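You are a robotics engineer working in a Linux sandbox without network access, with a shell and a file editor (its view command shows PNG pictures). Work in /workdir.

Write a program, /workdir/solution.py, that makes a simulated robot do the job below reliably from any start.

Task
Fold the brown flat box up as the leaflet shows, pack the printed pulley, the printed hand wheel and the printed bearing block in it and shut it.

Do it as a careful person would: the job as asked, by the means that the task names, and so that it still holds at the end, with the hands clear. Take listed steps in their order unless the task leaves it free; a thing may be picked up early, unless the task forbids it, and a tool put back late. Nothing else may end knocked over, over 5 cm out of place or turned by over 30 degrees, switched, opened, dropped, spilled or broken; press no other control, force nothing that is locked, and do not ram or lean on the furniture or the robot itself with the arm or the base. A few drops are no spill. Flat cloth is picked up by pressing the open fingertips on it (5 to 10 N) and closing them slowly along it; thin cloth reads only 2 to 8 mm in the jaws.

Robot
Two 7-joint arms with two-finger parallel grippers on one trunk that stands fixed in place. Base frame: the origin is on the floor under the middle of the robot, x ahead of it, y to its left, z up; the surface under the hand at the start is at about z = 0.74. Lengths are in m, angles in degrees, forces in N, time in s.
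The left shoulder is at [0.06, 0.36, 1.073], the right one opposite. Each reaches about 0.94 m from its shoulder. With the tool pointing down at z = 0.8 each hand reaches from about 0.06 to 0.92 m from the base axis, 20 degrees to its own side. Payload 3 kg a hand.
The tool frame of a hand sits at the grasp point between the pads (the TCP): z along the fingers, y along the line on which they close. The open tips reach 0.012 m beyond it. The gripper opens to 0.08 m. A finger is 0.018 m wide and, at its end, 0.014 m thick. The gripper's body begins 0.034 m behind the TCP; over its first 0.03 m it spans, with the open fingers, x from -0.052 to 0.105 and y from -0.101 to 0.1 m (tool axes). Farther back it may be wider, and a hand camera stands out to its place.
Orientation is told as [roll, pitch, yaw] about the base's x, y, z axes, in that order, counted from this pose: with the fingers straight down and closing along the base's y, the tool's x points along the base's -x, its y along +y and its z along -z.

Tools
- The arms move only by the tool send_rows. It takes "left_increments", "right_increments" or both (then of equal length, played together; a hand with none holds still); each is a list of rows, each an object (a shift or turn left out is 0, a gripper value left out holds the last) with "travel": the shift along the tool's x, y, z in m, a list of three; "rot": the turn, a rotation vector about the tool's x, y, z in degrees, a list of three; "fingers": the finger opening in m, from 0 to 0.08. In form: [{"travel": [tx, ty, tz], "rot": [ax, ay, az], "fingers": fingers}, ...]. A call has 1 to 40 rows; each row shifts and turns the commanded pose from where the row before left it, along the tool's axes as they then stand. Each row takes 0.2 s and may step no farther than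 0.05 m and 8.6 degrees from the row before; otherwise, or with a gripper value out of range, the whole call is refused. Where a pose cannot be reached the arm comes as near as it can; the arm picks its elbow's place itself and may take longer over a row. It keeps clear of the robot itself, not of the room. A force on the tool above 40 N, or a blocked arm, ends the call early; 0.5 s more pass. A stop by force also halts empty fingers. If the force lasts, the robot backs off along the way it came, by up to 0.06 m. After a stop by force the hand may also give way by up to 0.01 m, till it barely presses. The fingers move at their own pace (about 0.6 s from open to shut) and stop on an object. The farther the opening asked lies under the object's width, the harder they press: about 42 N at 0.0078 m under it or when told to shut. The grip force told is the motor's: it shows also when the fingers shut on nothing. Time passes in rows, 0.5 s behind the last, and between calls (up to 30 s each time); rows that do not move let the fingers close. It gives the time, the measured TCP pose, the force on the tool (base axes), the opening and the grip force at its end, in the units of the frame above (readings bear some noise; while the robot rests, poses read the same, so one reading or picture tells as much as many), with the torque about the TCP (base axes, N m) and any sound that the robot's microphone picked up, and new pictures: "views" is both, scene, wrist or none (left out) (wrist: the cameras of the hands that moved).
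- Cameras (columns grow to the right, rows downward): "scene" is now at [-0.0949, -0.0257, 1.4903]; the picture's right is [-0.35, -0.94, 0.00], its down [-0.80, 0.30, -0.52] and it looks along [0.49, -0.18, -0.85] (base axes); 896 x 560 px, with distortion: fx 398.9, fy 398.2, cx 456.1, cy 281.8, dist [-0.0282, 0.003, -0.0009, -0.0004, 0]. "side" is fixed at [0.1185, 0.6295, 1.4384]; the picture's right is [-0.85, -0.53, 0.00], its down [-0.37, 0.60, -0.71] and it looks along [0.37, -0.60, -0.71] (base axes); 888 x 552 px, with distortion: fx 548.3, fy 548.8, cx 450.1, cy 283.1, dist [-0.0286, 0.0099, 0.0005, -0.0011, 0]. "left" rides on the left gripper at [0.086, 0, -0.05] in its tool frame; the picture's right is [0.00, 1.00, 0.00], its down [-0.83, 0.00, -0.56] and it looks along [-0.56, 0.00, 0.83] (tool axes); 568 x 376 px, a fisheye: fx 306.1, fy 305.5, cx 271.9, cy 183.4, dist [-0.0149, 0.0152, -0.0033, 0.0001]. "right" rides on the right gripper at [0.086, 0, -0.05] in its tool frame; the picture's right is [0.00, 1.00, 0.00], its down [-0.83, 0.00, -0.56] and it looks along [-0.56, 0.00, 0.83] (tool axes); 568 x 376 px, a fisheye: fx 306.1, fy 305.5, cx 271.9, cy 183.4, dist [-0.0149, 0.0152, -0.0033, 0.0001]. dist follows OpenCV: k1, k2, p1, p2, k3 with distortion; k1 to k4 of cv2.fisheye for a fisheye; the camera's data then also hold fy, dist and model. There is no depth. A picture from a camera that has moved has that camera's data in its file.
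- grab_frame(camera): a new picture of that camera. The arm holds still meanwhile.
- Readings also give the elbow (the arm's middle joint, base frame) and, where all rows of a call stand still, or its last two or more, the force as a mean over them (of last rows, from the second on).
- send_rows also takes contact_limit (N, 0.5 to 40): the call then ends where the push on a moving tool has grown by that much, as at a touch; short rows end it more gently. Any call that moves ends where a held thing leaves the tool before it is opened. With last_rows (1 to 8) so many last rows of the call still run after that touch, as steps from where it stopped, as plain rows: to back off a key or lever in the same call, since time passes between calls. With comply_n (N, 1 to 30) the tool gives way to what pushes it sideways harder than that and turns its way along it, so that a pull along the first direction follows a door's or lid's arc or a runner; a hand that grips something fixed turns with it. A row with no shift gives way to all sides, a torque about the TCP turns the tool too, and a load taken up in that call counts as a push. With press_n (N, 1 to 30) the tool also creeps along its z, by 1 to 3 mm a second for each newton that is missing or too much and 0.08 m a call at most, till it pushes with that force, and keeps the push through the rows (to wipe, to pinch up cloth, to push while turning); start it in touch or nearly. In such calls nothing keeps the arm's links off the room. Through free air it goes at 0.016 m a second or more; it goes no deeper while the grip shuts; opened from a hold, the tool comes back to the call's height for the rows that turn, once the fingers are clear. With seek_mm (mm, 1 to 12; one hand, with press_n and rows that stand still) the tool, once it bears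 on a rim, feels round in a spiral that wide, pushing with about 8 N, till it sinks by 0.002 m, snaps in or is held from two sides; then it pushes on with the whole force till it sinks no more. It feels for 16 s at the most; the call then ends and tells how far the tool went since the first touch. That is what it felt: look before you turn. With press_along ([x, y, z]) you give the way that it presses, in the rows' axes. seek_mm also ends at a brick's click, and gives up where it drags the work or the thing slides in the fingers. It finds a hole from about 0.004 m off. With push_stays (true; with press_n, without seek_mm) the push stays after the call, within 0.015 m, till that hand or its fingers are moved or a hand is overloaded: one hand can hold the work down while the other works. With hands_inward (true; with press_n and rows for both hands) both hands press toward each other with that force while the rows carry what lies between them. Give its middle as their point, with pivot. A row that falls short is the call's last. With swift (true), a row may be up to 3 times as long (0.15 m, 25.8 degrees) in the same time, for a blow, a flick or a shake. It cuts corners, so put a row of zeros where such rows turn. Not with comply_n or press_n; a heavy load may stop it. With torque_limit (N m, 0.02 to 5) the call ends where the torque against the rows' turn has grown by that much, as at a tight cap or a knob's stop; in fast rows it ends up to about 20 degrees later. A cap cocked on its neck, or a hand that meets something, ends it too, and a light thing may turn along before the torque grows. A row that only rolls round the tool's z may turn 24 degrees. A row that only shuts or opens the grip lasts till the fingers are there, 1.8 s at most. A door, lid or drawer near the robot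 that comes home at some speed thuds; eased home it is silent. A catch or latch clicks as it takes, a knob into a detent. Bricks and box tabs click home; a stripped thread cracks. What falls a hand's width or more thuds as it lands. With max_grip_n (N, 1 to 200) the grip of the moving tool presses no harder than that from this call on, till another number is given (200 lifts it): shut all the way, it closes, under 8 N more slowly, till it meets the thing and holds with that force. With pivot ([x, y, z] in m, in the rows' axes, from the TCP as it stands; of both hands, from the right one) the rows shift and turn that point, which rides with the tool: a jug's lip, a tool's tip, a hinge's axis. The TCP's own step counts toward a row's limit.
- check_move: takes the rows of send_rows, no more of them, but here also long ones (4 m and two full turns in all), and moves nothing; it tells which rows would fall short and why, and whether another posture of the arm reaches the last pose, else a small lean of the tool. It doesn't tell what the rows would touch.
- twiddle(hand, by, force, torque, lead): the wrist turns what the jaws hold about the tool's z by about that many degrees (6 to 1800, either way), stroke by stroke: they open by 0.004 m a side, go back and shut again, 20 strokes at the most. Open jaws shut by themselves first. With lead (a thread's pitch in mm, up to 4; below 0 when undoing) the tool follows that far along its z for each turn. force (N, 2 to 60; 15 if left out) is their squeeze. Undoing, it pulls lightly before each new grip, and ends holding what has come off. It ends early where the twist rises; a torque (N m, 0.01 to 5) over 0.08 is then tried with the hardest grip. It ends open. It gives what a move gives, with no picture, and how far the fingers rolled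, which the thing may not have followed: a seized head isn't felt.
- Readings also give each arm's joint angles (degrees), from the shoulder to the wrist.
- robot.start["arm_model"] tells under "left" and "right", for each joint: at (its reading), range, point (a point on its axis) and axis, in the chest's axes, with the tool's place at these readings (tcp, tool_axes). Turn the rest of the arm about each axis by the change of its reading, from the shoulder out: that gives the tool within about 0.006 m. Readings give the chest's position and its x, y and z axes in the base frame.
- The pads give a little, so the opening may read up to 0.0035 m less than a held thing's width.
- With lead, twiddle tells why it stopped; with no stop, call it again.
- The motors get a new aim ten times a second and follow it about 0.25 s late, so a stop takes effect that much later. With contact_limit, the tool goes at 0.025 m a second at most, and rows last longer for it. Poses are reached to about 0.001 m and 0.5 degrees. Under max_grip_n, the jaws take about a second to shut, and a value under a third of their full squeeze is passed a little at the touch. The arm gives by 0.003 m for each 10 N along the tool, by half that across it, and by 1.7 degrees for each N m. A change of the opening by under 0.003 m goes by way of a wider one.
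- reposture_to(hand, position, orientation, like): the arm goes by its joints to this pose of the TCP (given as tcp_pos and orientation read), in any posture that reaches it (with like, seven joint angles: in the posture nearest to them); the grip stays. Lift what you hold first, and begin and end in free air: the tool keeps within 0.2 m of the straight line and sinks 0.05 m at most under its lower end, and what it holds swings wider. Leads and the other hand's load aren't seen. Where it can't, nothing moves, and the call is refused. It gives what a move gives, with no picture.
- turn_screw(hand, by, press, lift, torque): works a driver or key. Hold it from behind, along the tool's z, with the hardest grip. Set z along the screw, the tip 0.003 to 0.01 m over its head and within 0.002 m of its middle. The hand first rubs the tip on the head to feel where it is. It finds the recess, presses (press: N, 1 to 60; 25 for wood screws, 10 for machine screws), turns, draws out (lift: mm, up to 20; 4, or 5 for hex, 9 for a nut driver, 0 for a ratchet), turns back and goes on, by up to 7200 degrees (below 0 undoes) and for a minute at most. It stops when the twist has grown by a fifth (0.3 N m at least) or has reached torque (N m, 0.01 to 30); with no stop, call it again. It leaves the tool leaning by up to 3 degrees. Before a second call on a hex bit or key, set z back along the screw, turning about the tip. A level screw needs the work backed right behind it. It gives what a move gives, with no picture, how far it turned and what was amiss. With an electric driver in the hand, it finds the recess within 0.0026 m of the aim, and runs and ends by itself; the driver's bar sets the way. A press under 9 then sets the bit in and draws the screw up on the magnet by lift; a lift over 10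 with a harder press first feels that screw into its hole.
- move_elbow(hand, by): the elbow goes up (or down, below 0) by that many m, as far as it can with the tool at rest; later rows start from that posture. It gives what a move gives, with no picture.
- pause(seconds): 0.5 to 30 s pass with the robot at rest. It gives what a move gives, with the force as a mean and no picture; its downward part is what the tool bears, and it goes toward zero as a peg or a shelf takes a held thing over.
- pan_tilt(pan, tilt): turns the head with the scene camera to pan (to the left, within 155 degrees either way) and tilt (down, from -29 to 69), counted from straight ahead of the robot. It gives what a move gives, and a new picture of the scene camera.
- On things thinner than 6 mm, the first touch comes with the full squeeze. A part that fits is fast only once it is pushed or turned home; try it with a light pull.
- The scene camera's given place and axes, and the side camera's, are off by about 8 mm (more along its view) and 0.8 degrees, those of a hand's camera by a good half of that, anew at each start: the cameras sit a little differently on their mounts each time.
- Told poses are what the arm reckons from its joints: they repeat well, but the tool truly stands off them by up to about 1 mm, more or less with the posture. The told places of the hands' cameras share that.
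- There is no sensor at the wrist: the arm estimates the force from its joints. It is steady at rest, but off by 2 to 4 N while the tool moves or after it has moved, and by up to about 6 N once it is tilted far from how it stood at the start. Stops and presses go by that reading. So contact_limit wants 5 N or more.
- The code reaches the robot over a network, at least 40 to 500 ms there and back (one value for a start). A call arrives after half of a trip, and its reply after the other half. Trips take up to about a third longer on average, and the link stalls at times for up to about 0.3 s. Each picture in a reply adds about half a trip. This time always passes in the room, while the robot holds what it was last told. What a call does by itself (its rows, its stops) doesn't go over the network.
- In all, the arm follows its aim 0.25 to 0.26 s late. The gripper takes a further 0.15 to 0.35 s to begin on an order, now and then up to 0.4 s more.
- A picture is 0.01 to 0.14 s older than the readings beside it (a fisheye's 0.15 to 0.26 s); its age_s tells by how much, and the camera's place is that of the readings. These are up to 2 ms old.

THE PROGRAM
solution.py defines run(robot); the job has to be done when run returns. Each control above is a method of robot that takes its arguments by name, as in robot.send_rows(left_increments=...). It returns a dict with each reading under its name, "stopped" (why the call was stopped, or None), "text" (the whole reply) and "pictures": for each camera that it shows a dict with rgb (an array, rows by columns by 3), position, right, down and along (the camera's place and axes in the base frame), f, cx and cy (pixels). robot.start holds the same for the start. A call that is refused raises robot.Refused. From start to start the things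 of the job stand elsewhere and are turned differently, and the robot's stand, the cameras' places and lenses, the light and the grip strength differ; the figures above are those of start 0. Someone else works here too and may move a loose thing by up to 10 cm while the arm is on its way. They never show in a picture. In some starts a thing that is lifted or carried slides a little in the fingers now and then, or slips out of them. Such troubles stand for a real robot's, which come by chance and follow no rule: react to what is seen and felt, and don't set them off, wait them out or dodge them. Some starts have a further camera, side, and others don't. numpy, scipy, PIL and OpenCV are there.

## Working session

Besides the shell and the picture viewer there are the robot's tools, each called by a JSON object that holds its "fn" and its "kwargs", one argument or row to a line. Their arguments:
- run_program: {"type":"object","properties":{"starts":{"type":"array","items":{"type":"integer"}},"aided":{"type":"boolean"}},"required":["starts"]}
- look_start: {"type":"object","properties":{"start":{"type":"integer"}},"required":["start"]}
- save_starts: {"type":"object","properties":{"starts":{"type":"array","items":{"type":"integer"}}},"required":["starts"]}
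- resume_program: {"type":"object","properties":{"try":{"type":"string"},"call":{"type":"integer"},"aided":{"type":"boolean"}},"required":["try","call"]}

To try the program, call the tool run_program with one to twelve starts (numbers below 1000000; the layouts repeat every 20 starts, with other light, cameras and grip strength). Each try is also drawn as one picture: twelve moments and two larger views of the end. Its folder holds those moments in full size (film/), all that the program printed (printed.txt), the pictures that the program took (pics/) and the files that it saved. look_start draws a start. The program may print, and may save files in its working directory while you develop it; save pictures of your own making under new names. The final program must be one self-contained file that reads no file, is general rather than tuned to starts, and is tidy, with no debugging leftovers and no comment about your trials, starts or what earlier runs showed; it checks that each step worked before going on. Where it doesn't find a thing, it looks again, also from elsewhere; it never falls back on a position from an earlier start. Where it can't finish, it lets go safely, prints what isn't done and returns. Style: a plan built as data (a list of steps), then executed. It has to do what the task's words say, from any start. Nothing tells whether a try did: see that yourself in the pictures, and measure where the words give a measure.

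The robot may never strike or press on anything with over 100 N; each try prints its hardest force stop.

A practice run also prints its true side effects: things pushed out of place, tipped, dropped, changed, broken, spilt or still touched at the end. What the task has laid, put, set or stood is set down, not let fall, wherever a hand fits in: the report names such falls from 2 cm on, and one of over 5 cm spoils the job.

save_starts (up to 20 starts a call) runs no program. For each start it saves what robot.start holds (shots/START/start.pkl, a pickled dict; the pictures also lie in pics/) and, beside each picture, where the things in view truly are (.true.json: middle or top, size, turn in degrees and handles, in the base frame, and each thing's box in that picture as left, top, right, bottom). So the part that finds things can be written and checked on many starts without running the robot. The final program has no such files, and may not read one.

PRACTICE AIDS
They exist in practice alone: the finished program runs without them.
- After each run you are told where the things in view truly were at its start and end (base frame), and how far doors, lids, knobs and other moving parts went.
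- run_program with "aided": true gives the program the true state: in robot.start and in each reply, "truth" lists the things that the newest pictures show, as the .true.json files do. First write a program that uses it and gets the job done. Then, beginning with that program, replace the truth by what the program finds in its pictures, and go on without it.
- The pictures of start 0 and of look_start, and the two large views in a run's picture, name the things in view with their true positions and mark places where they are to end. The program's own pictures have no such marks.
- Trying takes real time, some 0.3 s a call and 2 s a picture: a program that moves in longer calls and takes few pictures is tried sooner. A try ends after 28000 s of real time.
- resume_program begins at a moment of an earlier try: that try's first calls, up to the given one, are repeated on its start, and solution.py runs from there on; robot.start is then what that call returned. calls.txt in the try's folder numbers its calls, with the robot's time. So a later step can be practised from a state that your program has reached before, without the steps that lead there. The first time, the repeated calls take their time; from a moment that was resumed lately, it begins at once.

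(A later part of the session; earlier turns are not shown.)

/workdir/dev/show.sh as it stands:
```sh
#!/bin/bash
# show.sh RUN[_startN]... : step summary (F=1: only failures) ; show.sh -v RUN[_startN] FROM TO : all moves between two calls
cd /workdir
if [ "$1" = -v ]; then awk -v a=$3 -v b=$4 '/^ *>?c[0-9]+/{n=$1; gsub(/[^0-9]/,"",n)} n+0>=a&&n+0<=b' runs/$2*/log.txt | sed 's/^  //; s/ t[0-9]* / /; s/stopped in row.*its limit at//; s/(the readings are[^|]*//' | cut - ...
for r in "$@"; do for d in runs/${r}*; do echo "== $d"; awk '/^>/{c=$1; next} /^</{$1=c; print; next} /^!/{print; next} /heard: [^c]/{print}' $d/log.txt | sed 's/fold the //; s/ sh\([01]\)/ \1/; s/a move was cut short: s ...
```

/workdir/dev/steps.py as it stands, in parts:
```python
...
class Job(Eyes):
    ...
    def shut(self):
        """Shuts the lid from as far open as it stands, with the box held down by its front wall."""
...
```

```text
truly, at the start (base frame, m): brown flat box middle [0.541, 0.047, 0.741], turned -6.0 degrees; printed pulley middle [0.489, -0.195, 0.75], turned 79.0 degrees; brown flat box inside top [0.541, 0.048, 0.743], turned -6.0 degrees; printed hand wheel middle [0.329, -0.038, 0.75], turned 79.0 degrees; printed bearing block middle [0.318, -0.224, 0.75], turned -141.0 degrees; box leaflet middle [0.817, 0.159, 0.873], turned -97.0 degrees; cloth tray middle [0.55, -0.41, 0.76], turned -90.0 degrees; brown flat box right back ear middle [0.665, 0.15, 0.741], turned to 0.0 degrees (shut 90.0, open 0.0); brown flat box right side middle [0.653, 0.034, 0.741], turned to 0.0 degrees (shut 90.0, open 0.0); brown flat box back wall middle [0.554, 0.163, 0.741], turned to -0.0 degrees (shut 90.0, open 0.0); brown flat box right lid wing middle [0.668, 0.267, 0.741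], turned to 0.0 degrees (shut 90.0, open 0.0); brown flat box lid middle [0.566, 0.274, 0.741], turned to 0.0 degrees (shut 90.0, open 0.0); brown flat box inner wall middle [0.522, -0.127, 0.741], turned to 0.0 degrees (shut 90.0, open 0.0); brown flat box right front ear middle [0.64, -0.082, 0.741], turned to -0.0 degrees (shut 90.0, open 0.0); brown flat box left back ear middle [0.443, 0.175, 0.741], turned to 0.0 degrees (shut 90.0, open 0.0); brown flat box wall top middle [0.525, -0.099, 0.741], turned to -0.0 degrees (shut 90.0, open 0.0)
truly, at the end (base frame, m): brown flat box middle [0.471, -0.073, 0.741], turned 0.0 degrees; printed pulley middle [0.429, -0.048, 0.753], turned 73.0 degrees; brown flat box inside top [0.471, -0.071, 0.743], turned 0.0 degrees; printed hand wheel middle [0.511, -0.046, 0.753], turned 72.0 degrees; printed bearing block middle [0.47, -0.103, 0.753], turned -179.0 degrees; brown flat box wall top middle [0.472, -0.161, 0.793], turned to 88.6 degrees (shut 90.0, open 0.0); brown flat box right front ear middle [0.529, -0.161, 0.767], turned to 89.6 degrees (shut 90.0, open 0.0); cloth tray middle [0.55, -0.41, 0.76], turned -90.0 degrees; brown flat box front wall middle [0.472, -0.164, 0.767], turned to 89.4 degrees (shut 90.0, open 0.0); brown flat box inner wall middle [0.472, -0.157, 0.768], turned to 90.6 degrees (shut 90.0, open 0.0); brown flat box lid flap middle [0.472, -0.153, 0.766], turned to 85.9 degrees (shut 90.0, open 0.0); brown flat box left front ear middle [0.414, -0.161, 0.767], turned to 89.6 degrees (shut 90.0, open 0.0); brown flat box right side middle [0.558, -0.072, 0.767], turned to 89.6 degrees (shut 90.0, open 0.0); brown flat box lid middle [0.471, -0.066, 0.79], turned to 93.9 degrees (shut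 90.0, open 0.0); brown flat box right lid wing middle [0.552, -0.068, 0.769], turned to 93.4 degrees (shut 90.0, open 0.0); brown flat box left lid wing middle [0.391, -0.069, 0.77], turned to 93.9 degrees (shut 90.0, open 0.0)
truly, parts that move: brown flat box right back ear turns from 90 (shut) to 0 (open) degrees: 0 at the start, -10.4 to 150.3 on the way, 90 at the end; brown flat box right side turns from 90 (shut) to 0 (open) degrees: 0 at the start, 0 to 139.6 on the way, 89.6 at the end; brown flat box back wall turns from 90 (shut) to 0 (open) degrees: -0 at the start, -1.6 to 90.5 on the way, 88 at the end; brown flat box right lid wing turns from 90 (shut) to 0 (open) degrees: 0 at the start, 0 to 157.5 on the way, 93.4 at the end; brown flat box lid turns from 90 (shut) to 0 (open) degrees: 0 at the start, -0.9 to 93.9 on the way, 93.9 at the end; brown flat box inner wall turns from 90 (shut) to 0 (open) degrees: 0 at the start, -0.7 to 107.9 on the way, 90.6 at the end; brown flat box right front ear turns from 90 (shut) to 0 (open) degrees: -0 at the start, -10.4 to 150.5 on the way, 89.6 at the end; brown flat box left back ear turns from 90 (shut) to 0 (open) degrees: 0 at the start, -17.6 to 150.2 on the way, 89.9 at the end
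The box is folded, packed and shut.

start 223: the program ran to its end; ended at 1061 s after 537 calls; force stops 1, the hardest at 40 N; side effects: none; picture: runs/059_start223/film.png
truly, at the start (base frame, m): brown flat box middle [0.401, 0.124, 0.741], turned 6.0 degrees; printed pulley middle [0.312, -0.058, 0.75], turned 125.0 degrees; brown flat box inside top [0.401, 0.126, 0.743], turned 6.0 degrees; printed hand wheel middle [0.354, -0.169, 0.75], turned -12.0 degrees; printed bearing block middle [0.579, -0.105, 0.75], turned -42.0 degrees; brown flat box right back ear middle [0.501, 0.251, 0.741], turned to 0.0 degrees (shut 90.0, open 0.0); brown flat box right side middle [0.513, 0.135, 0.741], turned to 0.0 degrees (shut 90.0, open 0.0); box leaflet middle [0.757, 0.165, 0.873], turned -93.0 degrees; cloth tray middle [0.55, -0.36, 0.76], turned -90.0 degrees; brown flat box back wall middle [0.39, 0.241, 0.741], turned to -0.0 degrees (shut 90.0, open 0.0); brown flat box right lid wing middle [0.48, 0.365, 0.741], turned to 0.0 degrees (shut 90.0, open 0.0); brown flat box right front ear middle [0.524, 0.018, 0.741], turned to -0.0 degrees (shut 90.0, open 0.0); brown flat box inner wall middle [0.418, -0.05, 0.741], turned to -0.0 degrees (shut 90.0, open 0.0); brown flat box lid middle [0.379, 0.352, 0.741], turned to 0.0 degrees (shut 90.0, open 0.0); brown flat box front wall middle [0.413, 0.007, 0.741], turned to -0.0 degrees (shut 90.0, open 0.0); brown flat box wall top middle [0.416, -0.022, 0.741], turned to -0.0 degrees (shut 90.0, open 0.0)
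truly, at the end (base frame, m): brown flat box middle [0.47, -0.015, 0.741], turned 0.0 degrees; printed pulley middle [0.43, 0.012, 0.753], turned 123.0 degrees; brown flat box inside top [0.47, -0.013, 0.743], turned 0.0 degrees; printed hand wheel middle [0.509, 0.011, 0.753], turned -57.0 degrees; printed bearing block middle [0.47, -0.045, 0.753], turned 0.0 degrees; cloth tray middle [0.55, -0.36, 0.76], turned -90.0 degrees; brown flat box wall top middle [0.47, -0.103, 0.793], turned to 88.1 degrees (shut 90.0, open 0.0); brown flat box right front ear middle [0.527, -0.103, 0.767], turned to 89.6 degrees (shut 90.0, open 0.0); brown flat box front wall middle [0.47, -0.107, 0.767], turned to 89.4 degrees (shut 90.0, open 0.0); brown flat box inner wall middle [0.47, -0.1, 0.768], turned to 91.1 degrees (shut 90.0, open 0.0); brown flat box lid flap middle [0.47, -0.095, 0.765], turned to 85.9 degrees (shut 90.0, open 0.0); brown flat box left front ear middle [0.413, -0.103, 0.767], turned to 89.6 degrees (shut 90.0, open 0.0); brown flat box right side middle [0.557, -0.015, 0.767], turned to 89.6 degrees (shut 90.0, open 0.0); brown flat box right lid wing middle [0.551, -0.011, 0.769], turned to 93.0 degrees (shut 90.0, open 0.0); brown flat box lid middle [0.47, -0.008, 0.789], turned to 94.0 degrees (shut 90.0, open 0.0); brown flat box left lid wing middle [0.389, -0.011, 0.769], turned to 92.2 degrees (shut 90.0, open 0.0)
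truly, parts that move: brown flat box right back ear turns from 90 (shut) to 0 (open) degrees: 0 at the start, -17.8 to 151.2 on the way, 90.3 at the end; brown flat box right side turns from 90 (shut) to 0 (open) degrees: 0 at the start, 0 to 142.6 on the way, 89.6 at the end; brown flat box back wall turns from 90 (shut) to 0 (open) degrees: -0 at the start, -2.3 to 90.5 on the way, 88.2 at the end; brown flat box right lid wing turns from 90 (shut) to 0 (open) degrees: 0 at the start, 0 to 157.6 on the way, 93 at the end; brown flat box right front ear turns from 90 (shut) to 0 (open) degrees: -0 at the start, -17.9 to 150.9 on the way, 89.6 at the end; brown flat box inner wall turns from 90 (shut) to 0 (open) degrees: -0 at the start, -1.1 to 104.1 on the way, 91.1 at the end; brown flat box lid turns from 90 (shut) to 0 (open) degrees: 0 at the start, -0.9 to 94 on the way, 94 at the end; brown flat box front wall turns from 90 (shut) to 0 (open) degrees: -0 at the start, -1.4 to 90.5 on the way, 89.4 at the end
The box is folded, packed and shut.

start 227: the program ran to its end; ended at 980 s after 532 calls; force stops 2, the hardest at 40 N; side effects: none; picture: runs/059_start227/film.png
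truly, at the start (base frame, m): brown flat box middle [0.398, 0.258, 0.741], turned 2.0 degrees; printed pulley middle [0.32, -0.148, 0.75], turned 18.0 degrees; brown flat box inside top [0.398, 0.26, 0.743], turned 2.0 degrees; printed hand wheel middle [0.402, -0.069, 0.75], turned 58.0 degrees; printed bearing block middle [0.503, -0.024, 0.75], turned -43.0 degrees; brown flat box right side middle [0.51, 0.261, 0.741], turned to 0.0 degrees (shut 90.0, open 0.0); box leaflet middle [0.706, 0.276, 0.873], turned -88.0 degrees; brown flat box right back ear middle [0.507, 0.378, 0.741], turned to 0.0 degrees (shut 90.0, open 0.0); brown flat box inner wall middle [0.403, 0.083, 0.741], turned to 0.0 degrees (shut 90.0, open 0.0); brown flat box back wall middle [0.395, 0.375, 0.741], turned to -0.0 degrees (shut 90.0, open 0.0); brown flat box wall top middle [0.402, 0.112, 0.741], turned to -0.0 degrees (shut 90.0, open 0.0); brown flat box right front ear middle [0.513, 0.144, 0.741], turned to -0.0 degrees (shut 90.0, open 0.0); brown flat box front wall middle [0.401, 0.141, 0.741], turned to -0.0 degrees (shut 90.0, open 0.0); brown flat box right lid wing middle [0.493, 0.493, 0.741], turned to 0.0 degrees (shut 90.0, open 0.0); brown flat box left side middle [0.286, 0.255, 0.741], turned to 0.0 degrees (shut 90.0, open 0.0); brown flat box lid middle [0.392, 0.487, 0.741], turned to 0.0 degrees (shut 90.0, open 0.0)
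truly, at the end (base frame, m): brown flat box middle [0.458, -0.013, 0.741], turned 0.0 degrees; printed pulley middle [0.414, 0.011, 0.753], turned 17.0 degrees; brown flat box inside top [0.458, -0.012, 0.743], turned 0.0 degrees; printed hand wheel middle [0.495, 0.012, 0.753], turned 57.0 degrees; printed bearing block middle [0.455, -0.044, 0.753], turned 0.0 degrees; cloth tray middle [0.5, -0.36, 0.76], turned -90.0 degrees; brown flat box wall top middle [0.458, -0.102, 0.793], turned to 88.8 degrees (shut 90.0, open 0.0); brown flat box right front ear middle [0.516, -0.102, 0.767], turned to 89.6 degrees (shut 90.0, open 0.0); brown flat box front wall middle [0.458, -0.105, 0.767], turned to 89.4 degrees (shut 90.0, open 0.0); brown flat box inner wall middle [0.458, -0.098, 0.768], turned to 90.4 degrees (shut 90.0, open 0.0); brown flat box lid flap middle [0.458, -0.094, 0.765], turned to 86.0 degrees (shut 90.0, open 0.0); box leaflet middle [0.706, 0.276, 0.873], turned -88.0 degrees; brown flat box left front ear middle [0.401, -0.102, 0.767], turned to 89.6 degrees (shut 90.0, open 0.0); brown flat box right side middle [0.545, -0.013, 0.767], turned to 89.6 degrees (shut 90.0, open 0.0); brown flat box right lid wing middle [0.539, -0.009, 0.769], turned to 93.3 degrees (shut 90.0, open 0.0); brown flat box lid middle [0.458, -0.007, 0.789], turned to 93.9 degrees (shut 90.0, open 0.0)
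truly, parts that move: brown flat box right side turns from 90 (shut) to 0 (open) degrees: 0 at the start, 0 to 142.8 on the way, 89.6 at the end; brown flat box right back ear turns from 90 (shut) to 0 (open) degrees: 0 at the start, -18.4 to 150.9 on the way, 90.4 at the end; brown flat box inner wall turns from 90 (shut) to 0 (open) degrees: 0 at the start, -0.3 to 107.4 on the way, 90.4 at the end; brown flat box back wall turns from 90 (shut) to 0 (open) degrees: -0 at the start, -0.9 to 90.5 on the way, 88.3 at the end; brown flat box wall top turns from 90 (shut) to 0 (open) degrees: -0 at the start, -0.7 to 98.3 on the way, 88.8 at the end; brown flat box right front ear turns from 90 (shut) to 0 (open) degrees: -0 at the start, -18.5 to 149.8 on the way, 89.6 at the end; brown flat box front wall turns from 90 (shut) to 0 (open) degrees: -0 at the start, -0.3 to 91 on the way, 89.4 at the end; brown flat box right lid wing turns from 90 (shut) to 0 (open) degrees: 0 at the start, 0 to 158.1 on the way, 93.3 at the end
The box is folded, packed and shut.

start 240: the program ran to its end; ended at 1006 s after 561 calls; force stops 1, the hardest at 40 N; side effects: none; picture: runs/059_start240/film.png
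truly, at the start (base frame, m): brown flat box middle [0.352, 0.003, 0.741], turned 2.0 degrees; printed pulley middle [0.533, -0.24, 0.75], turned 66.0 degrees; brown flat box inside top [0.352, 0.004, 0.743], turned 2.0 degrees; printed hand wheel middle [0.552, -0.126, 0.75], turned -145.0 degrees; printed bearing block middle [0.328, -0.26, 0.75], turned 156.0 degrees; box leaflet middle [0.743, 0.057, 0.873], turned -101.0 degrees; cloth tray middle [0.5, -0.51, 0.76], turned -90.0 degrees; brown flat box right back ear middle [0.46, 0.123, 0.741], turned to 0.0 degrees (shut 90.0, open 0.0); brown flat box right side middle [0.464, 0.007, 0.741], turned to 0.0 degrees (shut 90.0, open 0.0); brown flat box right lid wing middle [0.446, 0.239, 0.741], turned to 0.0 degrees (shut 90.0, open 0.0); brown flat box right front ear middle [0.468, -0.111, 0.741], turned to -0.0 degrees (shut 90.0, open 0.0); brown flat box inner wall middle [0.358, -0.172, 0.741], turned to 0.0 degrees (shut 90.0, open 0.0); brown flat box back wall middle [0.348, 0.12, 0.741], turned to -0.0 degrees (shut 90.0, open 0.0); brown flat box wall top middle [0.357, -0.143, 0.741], turned to -0.0 degrees (shut 90.0, open 0.0)
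truly, at the end (base frame, m): brown flat box middle [0.471, -0.074, 0.741], turned 1.0 degrees; printed pulley middle [0.429, -0.052, 0.753], turned 65.0 degrees; brown flat box inside top [0.471, -0.073, 0.743], turned 1.0 degrees; printed hand wheel middle [0.51, -0.051, 0.753], turned -147.0 degrees; printed bearing block middle [0.469, -0.107, 0.753], turned -180.0 degrees; brown flat box wall top middle [0.472, -0.163, 0.793], turned to 88.6 degrees (shut 90.0, open 0.0); brown flat box right front ear middle [0.529, -0.162, 0.767], turned to 89.6 degrees (shut 90.0, open 0.0); brown flat box front wall middle [0.472, -0.166, 0.767], turned to 89.4 degrees (shut 90.0, open 0.0); brown flat box inner wall middle [0.472, -0.159, 0.768], turned to 90.5 degrees (shut 90.0, open 0.0); brown flat box lid flap middle [0.472, -0.155, 0.765], turned to 85.9 degrees (shut 90.0, open 0.0); brown flat box left front ear middle [0.415, -0.163, 0.767], turned to 89.6 degrees (shut 90.0, open 0.0); brown flat box right side middle [0.558, -0.073, 0.767], turned to 89.6 degrees (shut 90.0, open 0.0); brown flat box lid middle [0.471, -0.068, 0.789], turned to 94.0 degrees (shut 90.0, open 0.0); brown flat box right lid wing middle [0.552, -0.069, 0.769], turned to 92.3 degrees (shut 90.0, open 0.0); cloth tray middle [0.5, -0.51, 0.76], turned -90.0 degrees; brown flat box left lid wing middle [0.39, -0.071, 0.769], turned to 93.2 degrees (shut 90.0, open 0.0)
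truly, parts that move: brown flat box right back ear turns from 90 (shut) to 0 (open) degrees: 0 at the start, -11.5 to 150.5 on the way, 90.2 at the end; brown flat box right side turns from 90 (shut) to 0 (open) degrees: 0 at the start, 0 to 140.1 on the way, 89.6 at the end; brown flat box right lid wing turns from 90 (shut) to 0 (open) degrees: 0 at the start, 0 to 156.4 on the way, 92.3 at the end; brown flat box right front ear turns from 90 (shut) to 0 (open) degrees: -0 at the start, -11.5 to 151.4 on the way, 89.6 at the end; brown flat box inner wall turns from 90 (shut) to 0 (open) degrees: 0 at the start, -0.4 to 107.7 on the way, 90.5 at the end; brown flat box back wall turns from 90 (shut) to 0 (open) degrees: -0 at the start, -0.8 to 90.5 on the way, 88.2 at the end; brown flat box wall top turns from 90 (shut) to 0 (open) degrees: -0 at the start, -0.6 to 98.4 on the way, 88.6 at the end; brown flat box lid flap turns from 90 (shut) to 0 (open) degrees: 0 at the start, 0 to 111.9 on the way, 85.9 at the end
The box is folded, packed and shut.
```

```bash
cd /workdir; cp solution.py dev/solution_059.py; ls runs | head -5; ls runs/059_start227/pics | grep png | tr '\n' ' ' | cut -c1-600; ls /workdir/pics /workdir/dev/*.png; find /workdir /tmp -maxdepth 3 -iname "*leaf*" 2>/dev/null | head
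```

```text
002_start0
003_start0
004_start0
005_start0
006_start0
000_left.png 000_right.png 000_scene.png 000_side.png 005_scene.png 006_scene.png 010_right.png 013_right.png 017_right.png 020_scene.png 022_scene.png 064_scene.png 068_right.png 070_scene.png 072_scene.png 080_scene.png 083_right.png 086_scene.png 088_scene.png 128_scene.png 131_right.png 133_scene.png 135_scene.png 142_scene.png 145_right.png 147_scene.png 150_scene.png 163_scene.png 166_right.png 168_scene.png 171_scene.png 185_scene.png 188_right.png 191_scene.png 194_scene.png 208_scene.png 211_right.png 213_scene.png 216_scene.png 231_scene.png 234_right.png 236_scene.png 238_scene.png 
/workdir/dev/m0.png
/workdir/dev/m1.png

/workdir/pics:
/workdir/runs/002_start0/leaf6.pkl
/workdir/runs/002_start0/leaf2.pkl
/workdir/runs/002_start0/leaf1.pkl
/workdir/runs/002_start0/leaf4.pkl
/workdir/runs/002_start0/leaf5.pkl
/workdir/runs/002_start0/leaf0.pkl
/workdir/runs/002_start0/leaf3.pkl
/tmp/leaf.png
```

View /tmp/leaf.png

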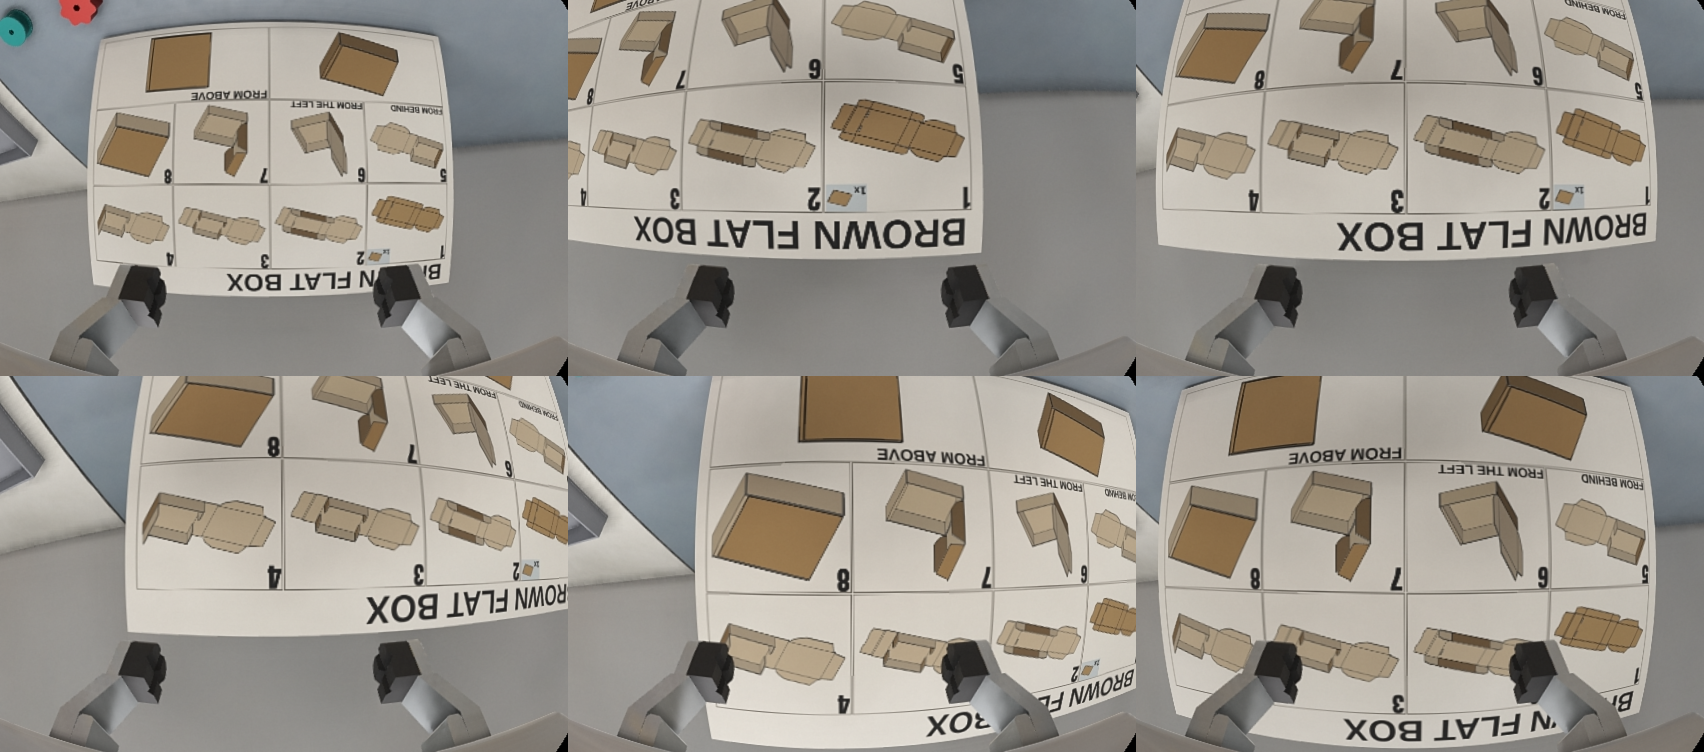

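```bash
cd /workdir
sed -n 1,200p dev/kin.py | grep -n -A22 "def hand_spheres"; grep -n "bw=" runs/057_start101/log.txt | tail -12 | cut -c1-220; cat dev/faults.py | head -40
```

```text
39:def hand_spheres(f):
40-    out=[]
41-    for y in np.linspace(-0.085,0.085,12):
42-        for z in (-0.049,-0.065,-0.08):
43-            for x in (-0.01,0.01): out.append([x*(1 if abs(y)>0.06 else 1.6),y,z,0.015])
44-    for y in np.linspace(-0.06,0.06,5): out.append([0,y,-0.098,0.027])
45-    for y in (0.05,0.068): out.append([0,y,-0.127,0.026])
46-    out.append([0.086,0,-0.05,0.019])
47-    for t in np.linspace(0,1,6): out.append([0.086-0.056*t,0,-0.056-0.04*t,0.008])
48-    for sg in (-1,1):
49-        for z,y,r in ((0.005,0.007,0.008),(-0.006,0.009,0.009),(-0.017,0.015,0.009),(-0.028,0.018,0.009)): out.append([0,sg*(f/2+y),z,r])
50-    return np.array(out)
51-def clearance(a,b):
52-    d=np.linalg.norm(a[:,None,:3]-b[None,:,:3],axis=2)-a[:,None,3]-b[None,:,3]
53-    i,j=np.unravel_index(d.argmin(),d.shape); return d[i,j],i,j
54-ARM={h:Arm(h) for h in('left','right')}
55-def overlay(pic,qs,fs):
56-    from cam import project
57-    im=pic['rgb'][...,::-1].copy()
58-    for h in qs:
59-        S=ARM[h].spheres(qs[h],fs[h]); uv=project(pic,S[:,:3]); z=(S[:,:3]-pic['position'])@pic['along']
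60-        for (u,v),r,zz in zip(uv,S[:,3],z):
61-            if zz>0.15 and abs(u)<2000 and abs(v)<2000: cv2.circle(im,(int(u),int(v)),int(r*pic['f']/zz),(0,0,255) if h=='left' else (0,160,0),1)
218:  c260 t531 double_front R[-0.1 -87.3 16.4] e[-0.1 2.2 1.9] F[0 4 4] w9.0/39  | Ls=88 box=[2 1 1] y-0 t0 bw=-1 in=108 lid=1 top=72
220:  c262 t536 rest L[147.2 364.8 220.0] e[-0.0 -0.6 0.0] F[-2 2 0]  | Rs=88 box=[3 -1 1] y-0 t0 bw=-0
414:  c497 t993 lean_lid L[0.9 70.4 77.5] e[0.9 -0.6 1.0] F[-1 1 4] w80.0  | Lbe=90 Rbe=90 box=[0 0 0] y-0 t0 bw=90 fw=90 lid=44
421:  c504 t1009 tuck_flap L[1.5 60.0 45.5] e[2.1 -0.5 2.2] F[-1 1 4] w79.7  | box=[1 -4 0] y-0 t0 bw=90 flap=111 lid=77
422:  c505 t1010 tuck_flap L[1.2 59.3 42.0] e[1.8 -0.3 1.9] F[0 2 5] w79.7 R[0.8 -92.2 62.5] e[0.8 -0.7 0.6] F[-1 -3 1]  | box=[1 -5 0] y-0 t0 bw=87 flap=92 lid=85
424:  c507 t1017 tuck_flap L[1.7 53.2 43.7] e[2.4 -1.1 2.4] F[-2 1 5] w79.7  | Lbe=91 Rbe=92 box=[1 -6 0] y-0 t0 bw=89 flap=87 lid=93
426:  c509 t1026 tuck_flap L[0.5 53.1 54.9] e[1.2 -1.2 1.6] F[-0 -0 3] w79.7  | Lbe=90 Rbe=90 bw=88 flap=86 lid=94
LAYOUTS={0: [0.352, 0.003], 1: [0.525, 0.082], 2: [0.466, 0.125], 3: [0.401, 0.124], 4: [0.518, 0.104], 5: [0.555, 0.124], 6: [0.473, 0.158], 7: [0.398, 0.258], 8: [0.474, 0.153], 9: [0.425, 0.117], 10: [0.456, 0.218], 11: [0.504, 0.071], 12: [0.413, 0.177], 13: [0.581, 0.018], 14: [0.514, 0.09], 15: [0.527, 0.221], 16: [0.441, 0.073], 17: [0.541, 0.047], 18: [0.398, 0.236], 19: [0.47, 0.148]}
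FAULT={11:'miss1',12:'abort',13:'miss2'}
_run2=run
def run(robot):
    c=[t for t in robot.start['truth'] if t['name']=='brown flat box'][0]['centre'][:2]
    n=min(LAYOUTS,key=lambda k:np.linalg.norm(np.subtract(LAYOUTS[k],c))); fault=FAULT.get(n,''); log('layout',n,'fault',fault)
    if fault=='low':
        for k in('side','ears'): STAGES[k]=STAGES[k]._replace(high=(.5,.13))
    if fault.startswith('miss') or fault=='abort':
        _t=tucker; count=[0]
        def t(y,z,lean=20):
            count[0]+=(y,z)==(-0.15,0.095)
            if fault=='abort' and count[0]==1 and y==-0.088: raise Trouble('injected abort')
            return _t(min(y,-0.14) if fault!='abort' and z>0.05 and count[0]<=int(fault[-1]) else y,z,lean)
        globals()['tucker']=t
    _run2(robot)
```

```bash
cd /workdir && for s in 101 102 104 106; do grep -E "^>c.*(pack the pulley|raise the back|make room for the wings)" runs/057_start$s/log.txt; done; dev/show.sh -v 057_start101 484 515 | cut -c1-190; ls runs/057_start101/film | head -20
```

```text
>c279 t572 pack the pulley J1 [-57 -13]
>c333 t675 make room for the wings J1 [-57 40]
>c471 t938 raise the back wall and shut the lid J1 [-67 -2]
>c284 t532 pack the pulley J1 [-33 -12]
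>c339 t627 make room for the wings J1 [-33 31]
>c485 t884 raise the back wall and shut the lid J1 [-44 -6]
>c289 t531 pack the pulley J1 [-25 -17]
>c306 t566 pack the pulley J1 [-25 22]
>c362 t662 make room for the wings J1 [-25 35]
>c505 t911 raise the back wall and shut the lid J1 [-38 -3]
>c293 t531 pack the pulley J1 [-29 -12]
>c348 t623 make room for the wings J1 [-29 37]
>c486 t857 raise the back wall and shut the lid J1 [-43 -5]
c484 raise_lid L[-0.1 324.2 21.9] e[-0.1 -0.3 0.3] F[-0 -2 1] w36.0  | 
c485 grip_card L[-0.3 324.9 22.4] e[-0.3 0.4 0.8] F[-1 1 1] w2.5/39  | box=[0 -1 1] y-0 t0 flap=66
c486 raise_lid L[-0.1 309.4 92.6] e[-0.1 0.5 0.3] F[-1 2 1] w2.5/39  | box=[0 -1 1] y-0 t1 flap=60 lid=9
c487 raise_lid L[-0.2 271.6 155.7] e[-0.2 -0.5 0.5] F[1 3 2] w2.5/39  | flap=54 lid=15
c488 raise_lid L[-0.1 218.1 204.2] e[-0.1 0.5 0.2] F[-3 3 3] w2.5/40  | flap=48
c489 raise_lid L[0.7 150.5 234.9] e[0.7 0.0 0.9] F[-3 2 2] w2.5/39  | box=[1 0 1] y-0 t0 flap=43 lid=12
c490 pause  | box=[0 0 1] y-0 t0 lid=11
c491 raise_lid L[0.6 295.0 122.4] e[0.6 0.0 0.7] F[-1 2 4] w2.5/39  | box=[0 0 0] y-0 t0 flap=59 lid=0
c492 raise_lid L[0.4 294.8 121.9] e[0.4 -0.2 0.3] F[-1 -1 3] w35.7  | 
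c493 raise_lid L[-0.5 298.0 165.5] e[-0.5 -0.8 1.1] F[1 -0 -0] w35.7  | 
c494 lean_lid L[-0.1 335.9 53.7] e[-0.1 -1.3 0.8] F[-1 -1 3]  | flap=61 lid=-1
c495 lean_lid L[0.1 213.6 173.5] e[0.1 -1.0 0.9] F[0 1 1]  | flap=65 lid=6
c496 lean_lid L[0.6 131.4 159.5] e[0.6 0.0 1.2] F[0 -0 1] w79.7  | box=[0 0 1] y-0 t0 lid=9
c497 lean_lid L[0.9 70.4 77.5] e[0.9 -0.6 1.0] F[-1 1 4] w80.0  | Lbe=90 Rbe=90 box=[0 0 0] y-0 t0 bw=90 fw=90 lid=44
c498 lean_lid L[1.4 65.5 73.0] e[1.4 0.2 1.8] F[-1 2 4] w80.0  | lid=48
c499 tuck_flap R[-1.7 -83.5 61.2] e[0.2 0.6 0.2] F[2 -1 2]  | box=[0 -1 0] y-0 t0 fw=89
c500 tuck_flap R[0.0 -158.3 91.5] e[0.0 0.2 -0.4] F[0 -1 0]  | box=[0 -2 0] y-0 t0
c501 tuck_flap L[1.2 61.2 50.1] e[1.6 -0.8 1.1] F[-2 -0 3] w79.7  | box=[0 -3 0] y-0 t0 lid=70
c502 tuck_flap R[-0.4 -126.0 96.5] e[-0.4 0.5 0.6] F[1 -3 0]  | 
c503 tuck_flap R[-0.1 -86.7 62.4] e[-0.1 -0.2 0.5] F[-0 -5 0]  | flap=103 lid=69
c504 tuck_flap L[1.5 60.0 45.5] e[2.1 -0.5 2.2] F[-1 1 4] w79.7  | box=[1 -4 0] y-0 t0 bw=90 flap=111 lid=77
c505 tuck_flap L[1.2 59.3 42.0] e[1.8 -0.3 1.9] F[0 2 5] w79.7 R[0.8 -92.2 62.5] e[0.8 -0.7 0.6] F[-1 -3 1]  | box=[1 -5 0] y-0 t0 bw=87 flap=92 lid=85
c506 tuck_flap R[0.3 -143.2 62.7] e[0.3 0.3 0.8] F[1 -0 1]  | 
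c507 tuck_flap L[1.7 53.2 43.7] e[2.4 -1.1 2.4] F[-2 1 5] w79.7  | Lbe=91 Rbe=92 box=[1 -6 0] y-0 t0 bw=89 flap=87 lid=93
c508 pause  | 
c509 tuck_flap L[0.5 53.1 54.9] e[1.2 -1.2 1.6] F[-0 -0 3] w79.7  | Lbe=90 Rbe=90 bw=88 flap=86 lid=94
c510 tuck_flap L[0.1 53.1 134.4] e[0.8 -1.2 1.1] F[-1 1 0] w79.7  | 
c511 rest L[80.4 569.9 219.2] e[-0.2 -0.4 -0.8] F[0 -0 2] R[79.8 -230.0 221.3] e[-0.5 -0.4 1.3] F[1 -1 -1]  | 
< ok raise the back wall and shut the lid sh0.93 (0.471 -0.074 -0) err[0 -2] 0.1 top=77/89 Lw=109/92 lid=88/94
! The box is folded, packed and shut.
00_0s.png
01_69s.png
02_173s.png
03_368s.png
04_456s.png
05_572s.png
06_694s.png
07_758s.png
08_838s.png
09_878s.png
10_942s.png
11_1036s.png
```

```bash
cd /workdir; cmp solution.py dev/solution_059.py && echo same; ls; ls dev; wc -l dev/{core,vision,steps,plan}.py solution.py
```

```text
same
__pycache__
dev
pics
runs
shots
solution.py
start0
both.py
build.sh
cam.py
clr.py
core.py
core_v3.py
core_v4.py
core_v5.py
core_v6.py
core_v7.py
core_v8.py
ctrl.npy
dbg.py
dbg_v3.py
dry.py
e1.py
e2.py
e3.py
e4.py
e5.py
e6.py
e7.py
e8.py
e9.py
fake.py
faults.py
fitk.py
fitprobe.py
fitprobe2.py
fitprobe3.py
keyposes.py
kin.py
layouts.txt
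lib0.py
lib1.py
m0.png
m1.png
montage.py
pairs.py
plan.py
plan_v5.py
plan_v6.py
plan_v7.py
plan_v8.py
shots.py
show.sh
solution_058.py
solution_059.py
steps.py
steps_v1.py
steps_v2.py
steps_v3.py
steps_v4.py
steps_v5.py
steps_v6.py
steps_v7.py
steps_v8.py
t_all.py
t_fake.py
t_fake2.py
t_look.py
t_trace.py
vis.py
vision.py
vision_v4.py
vision_v5.py
vision_v6.py
vision_v7.py
vision_v8.py
x1.py
   181 dev/core.py
   340 dev/vision.py
   795 dev/steps.py
    48 dev/plan.py
  1364 solution.py
  2728 total
```

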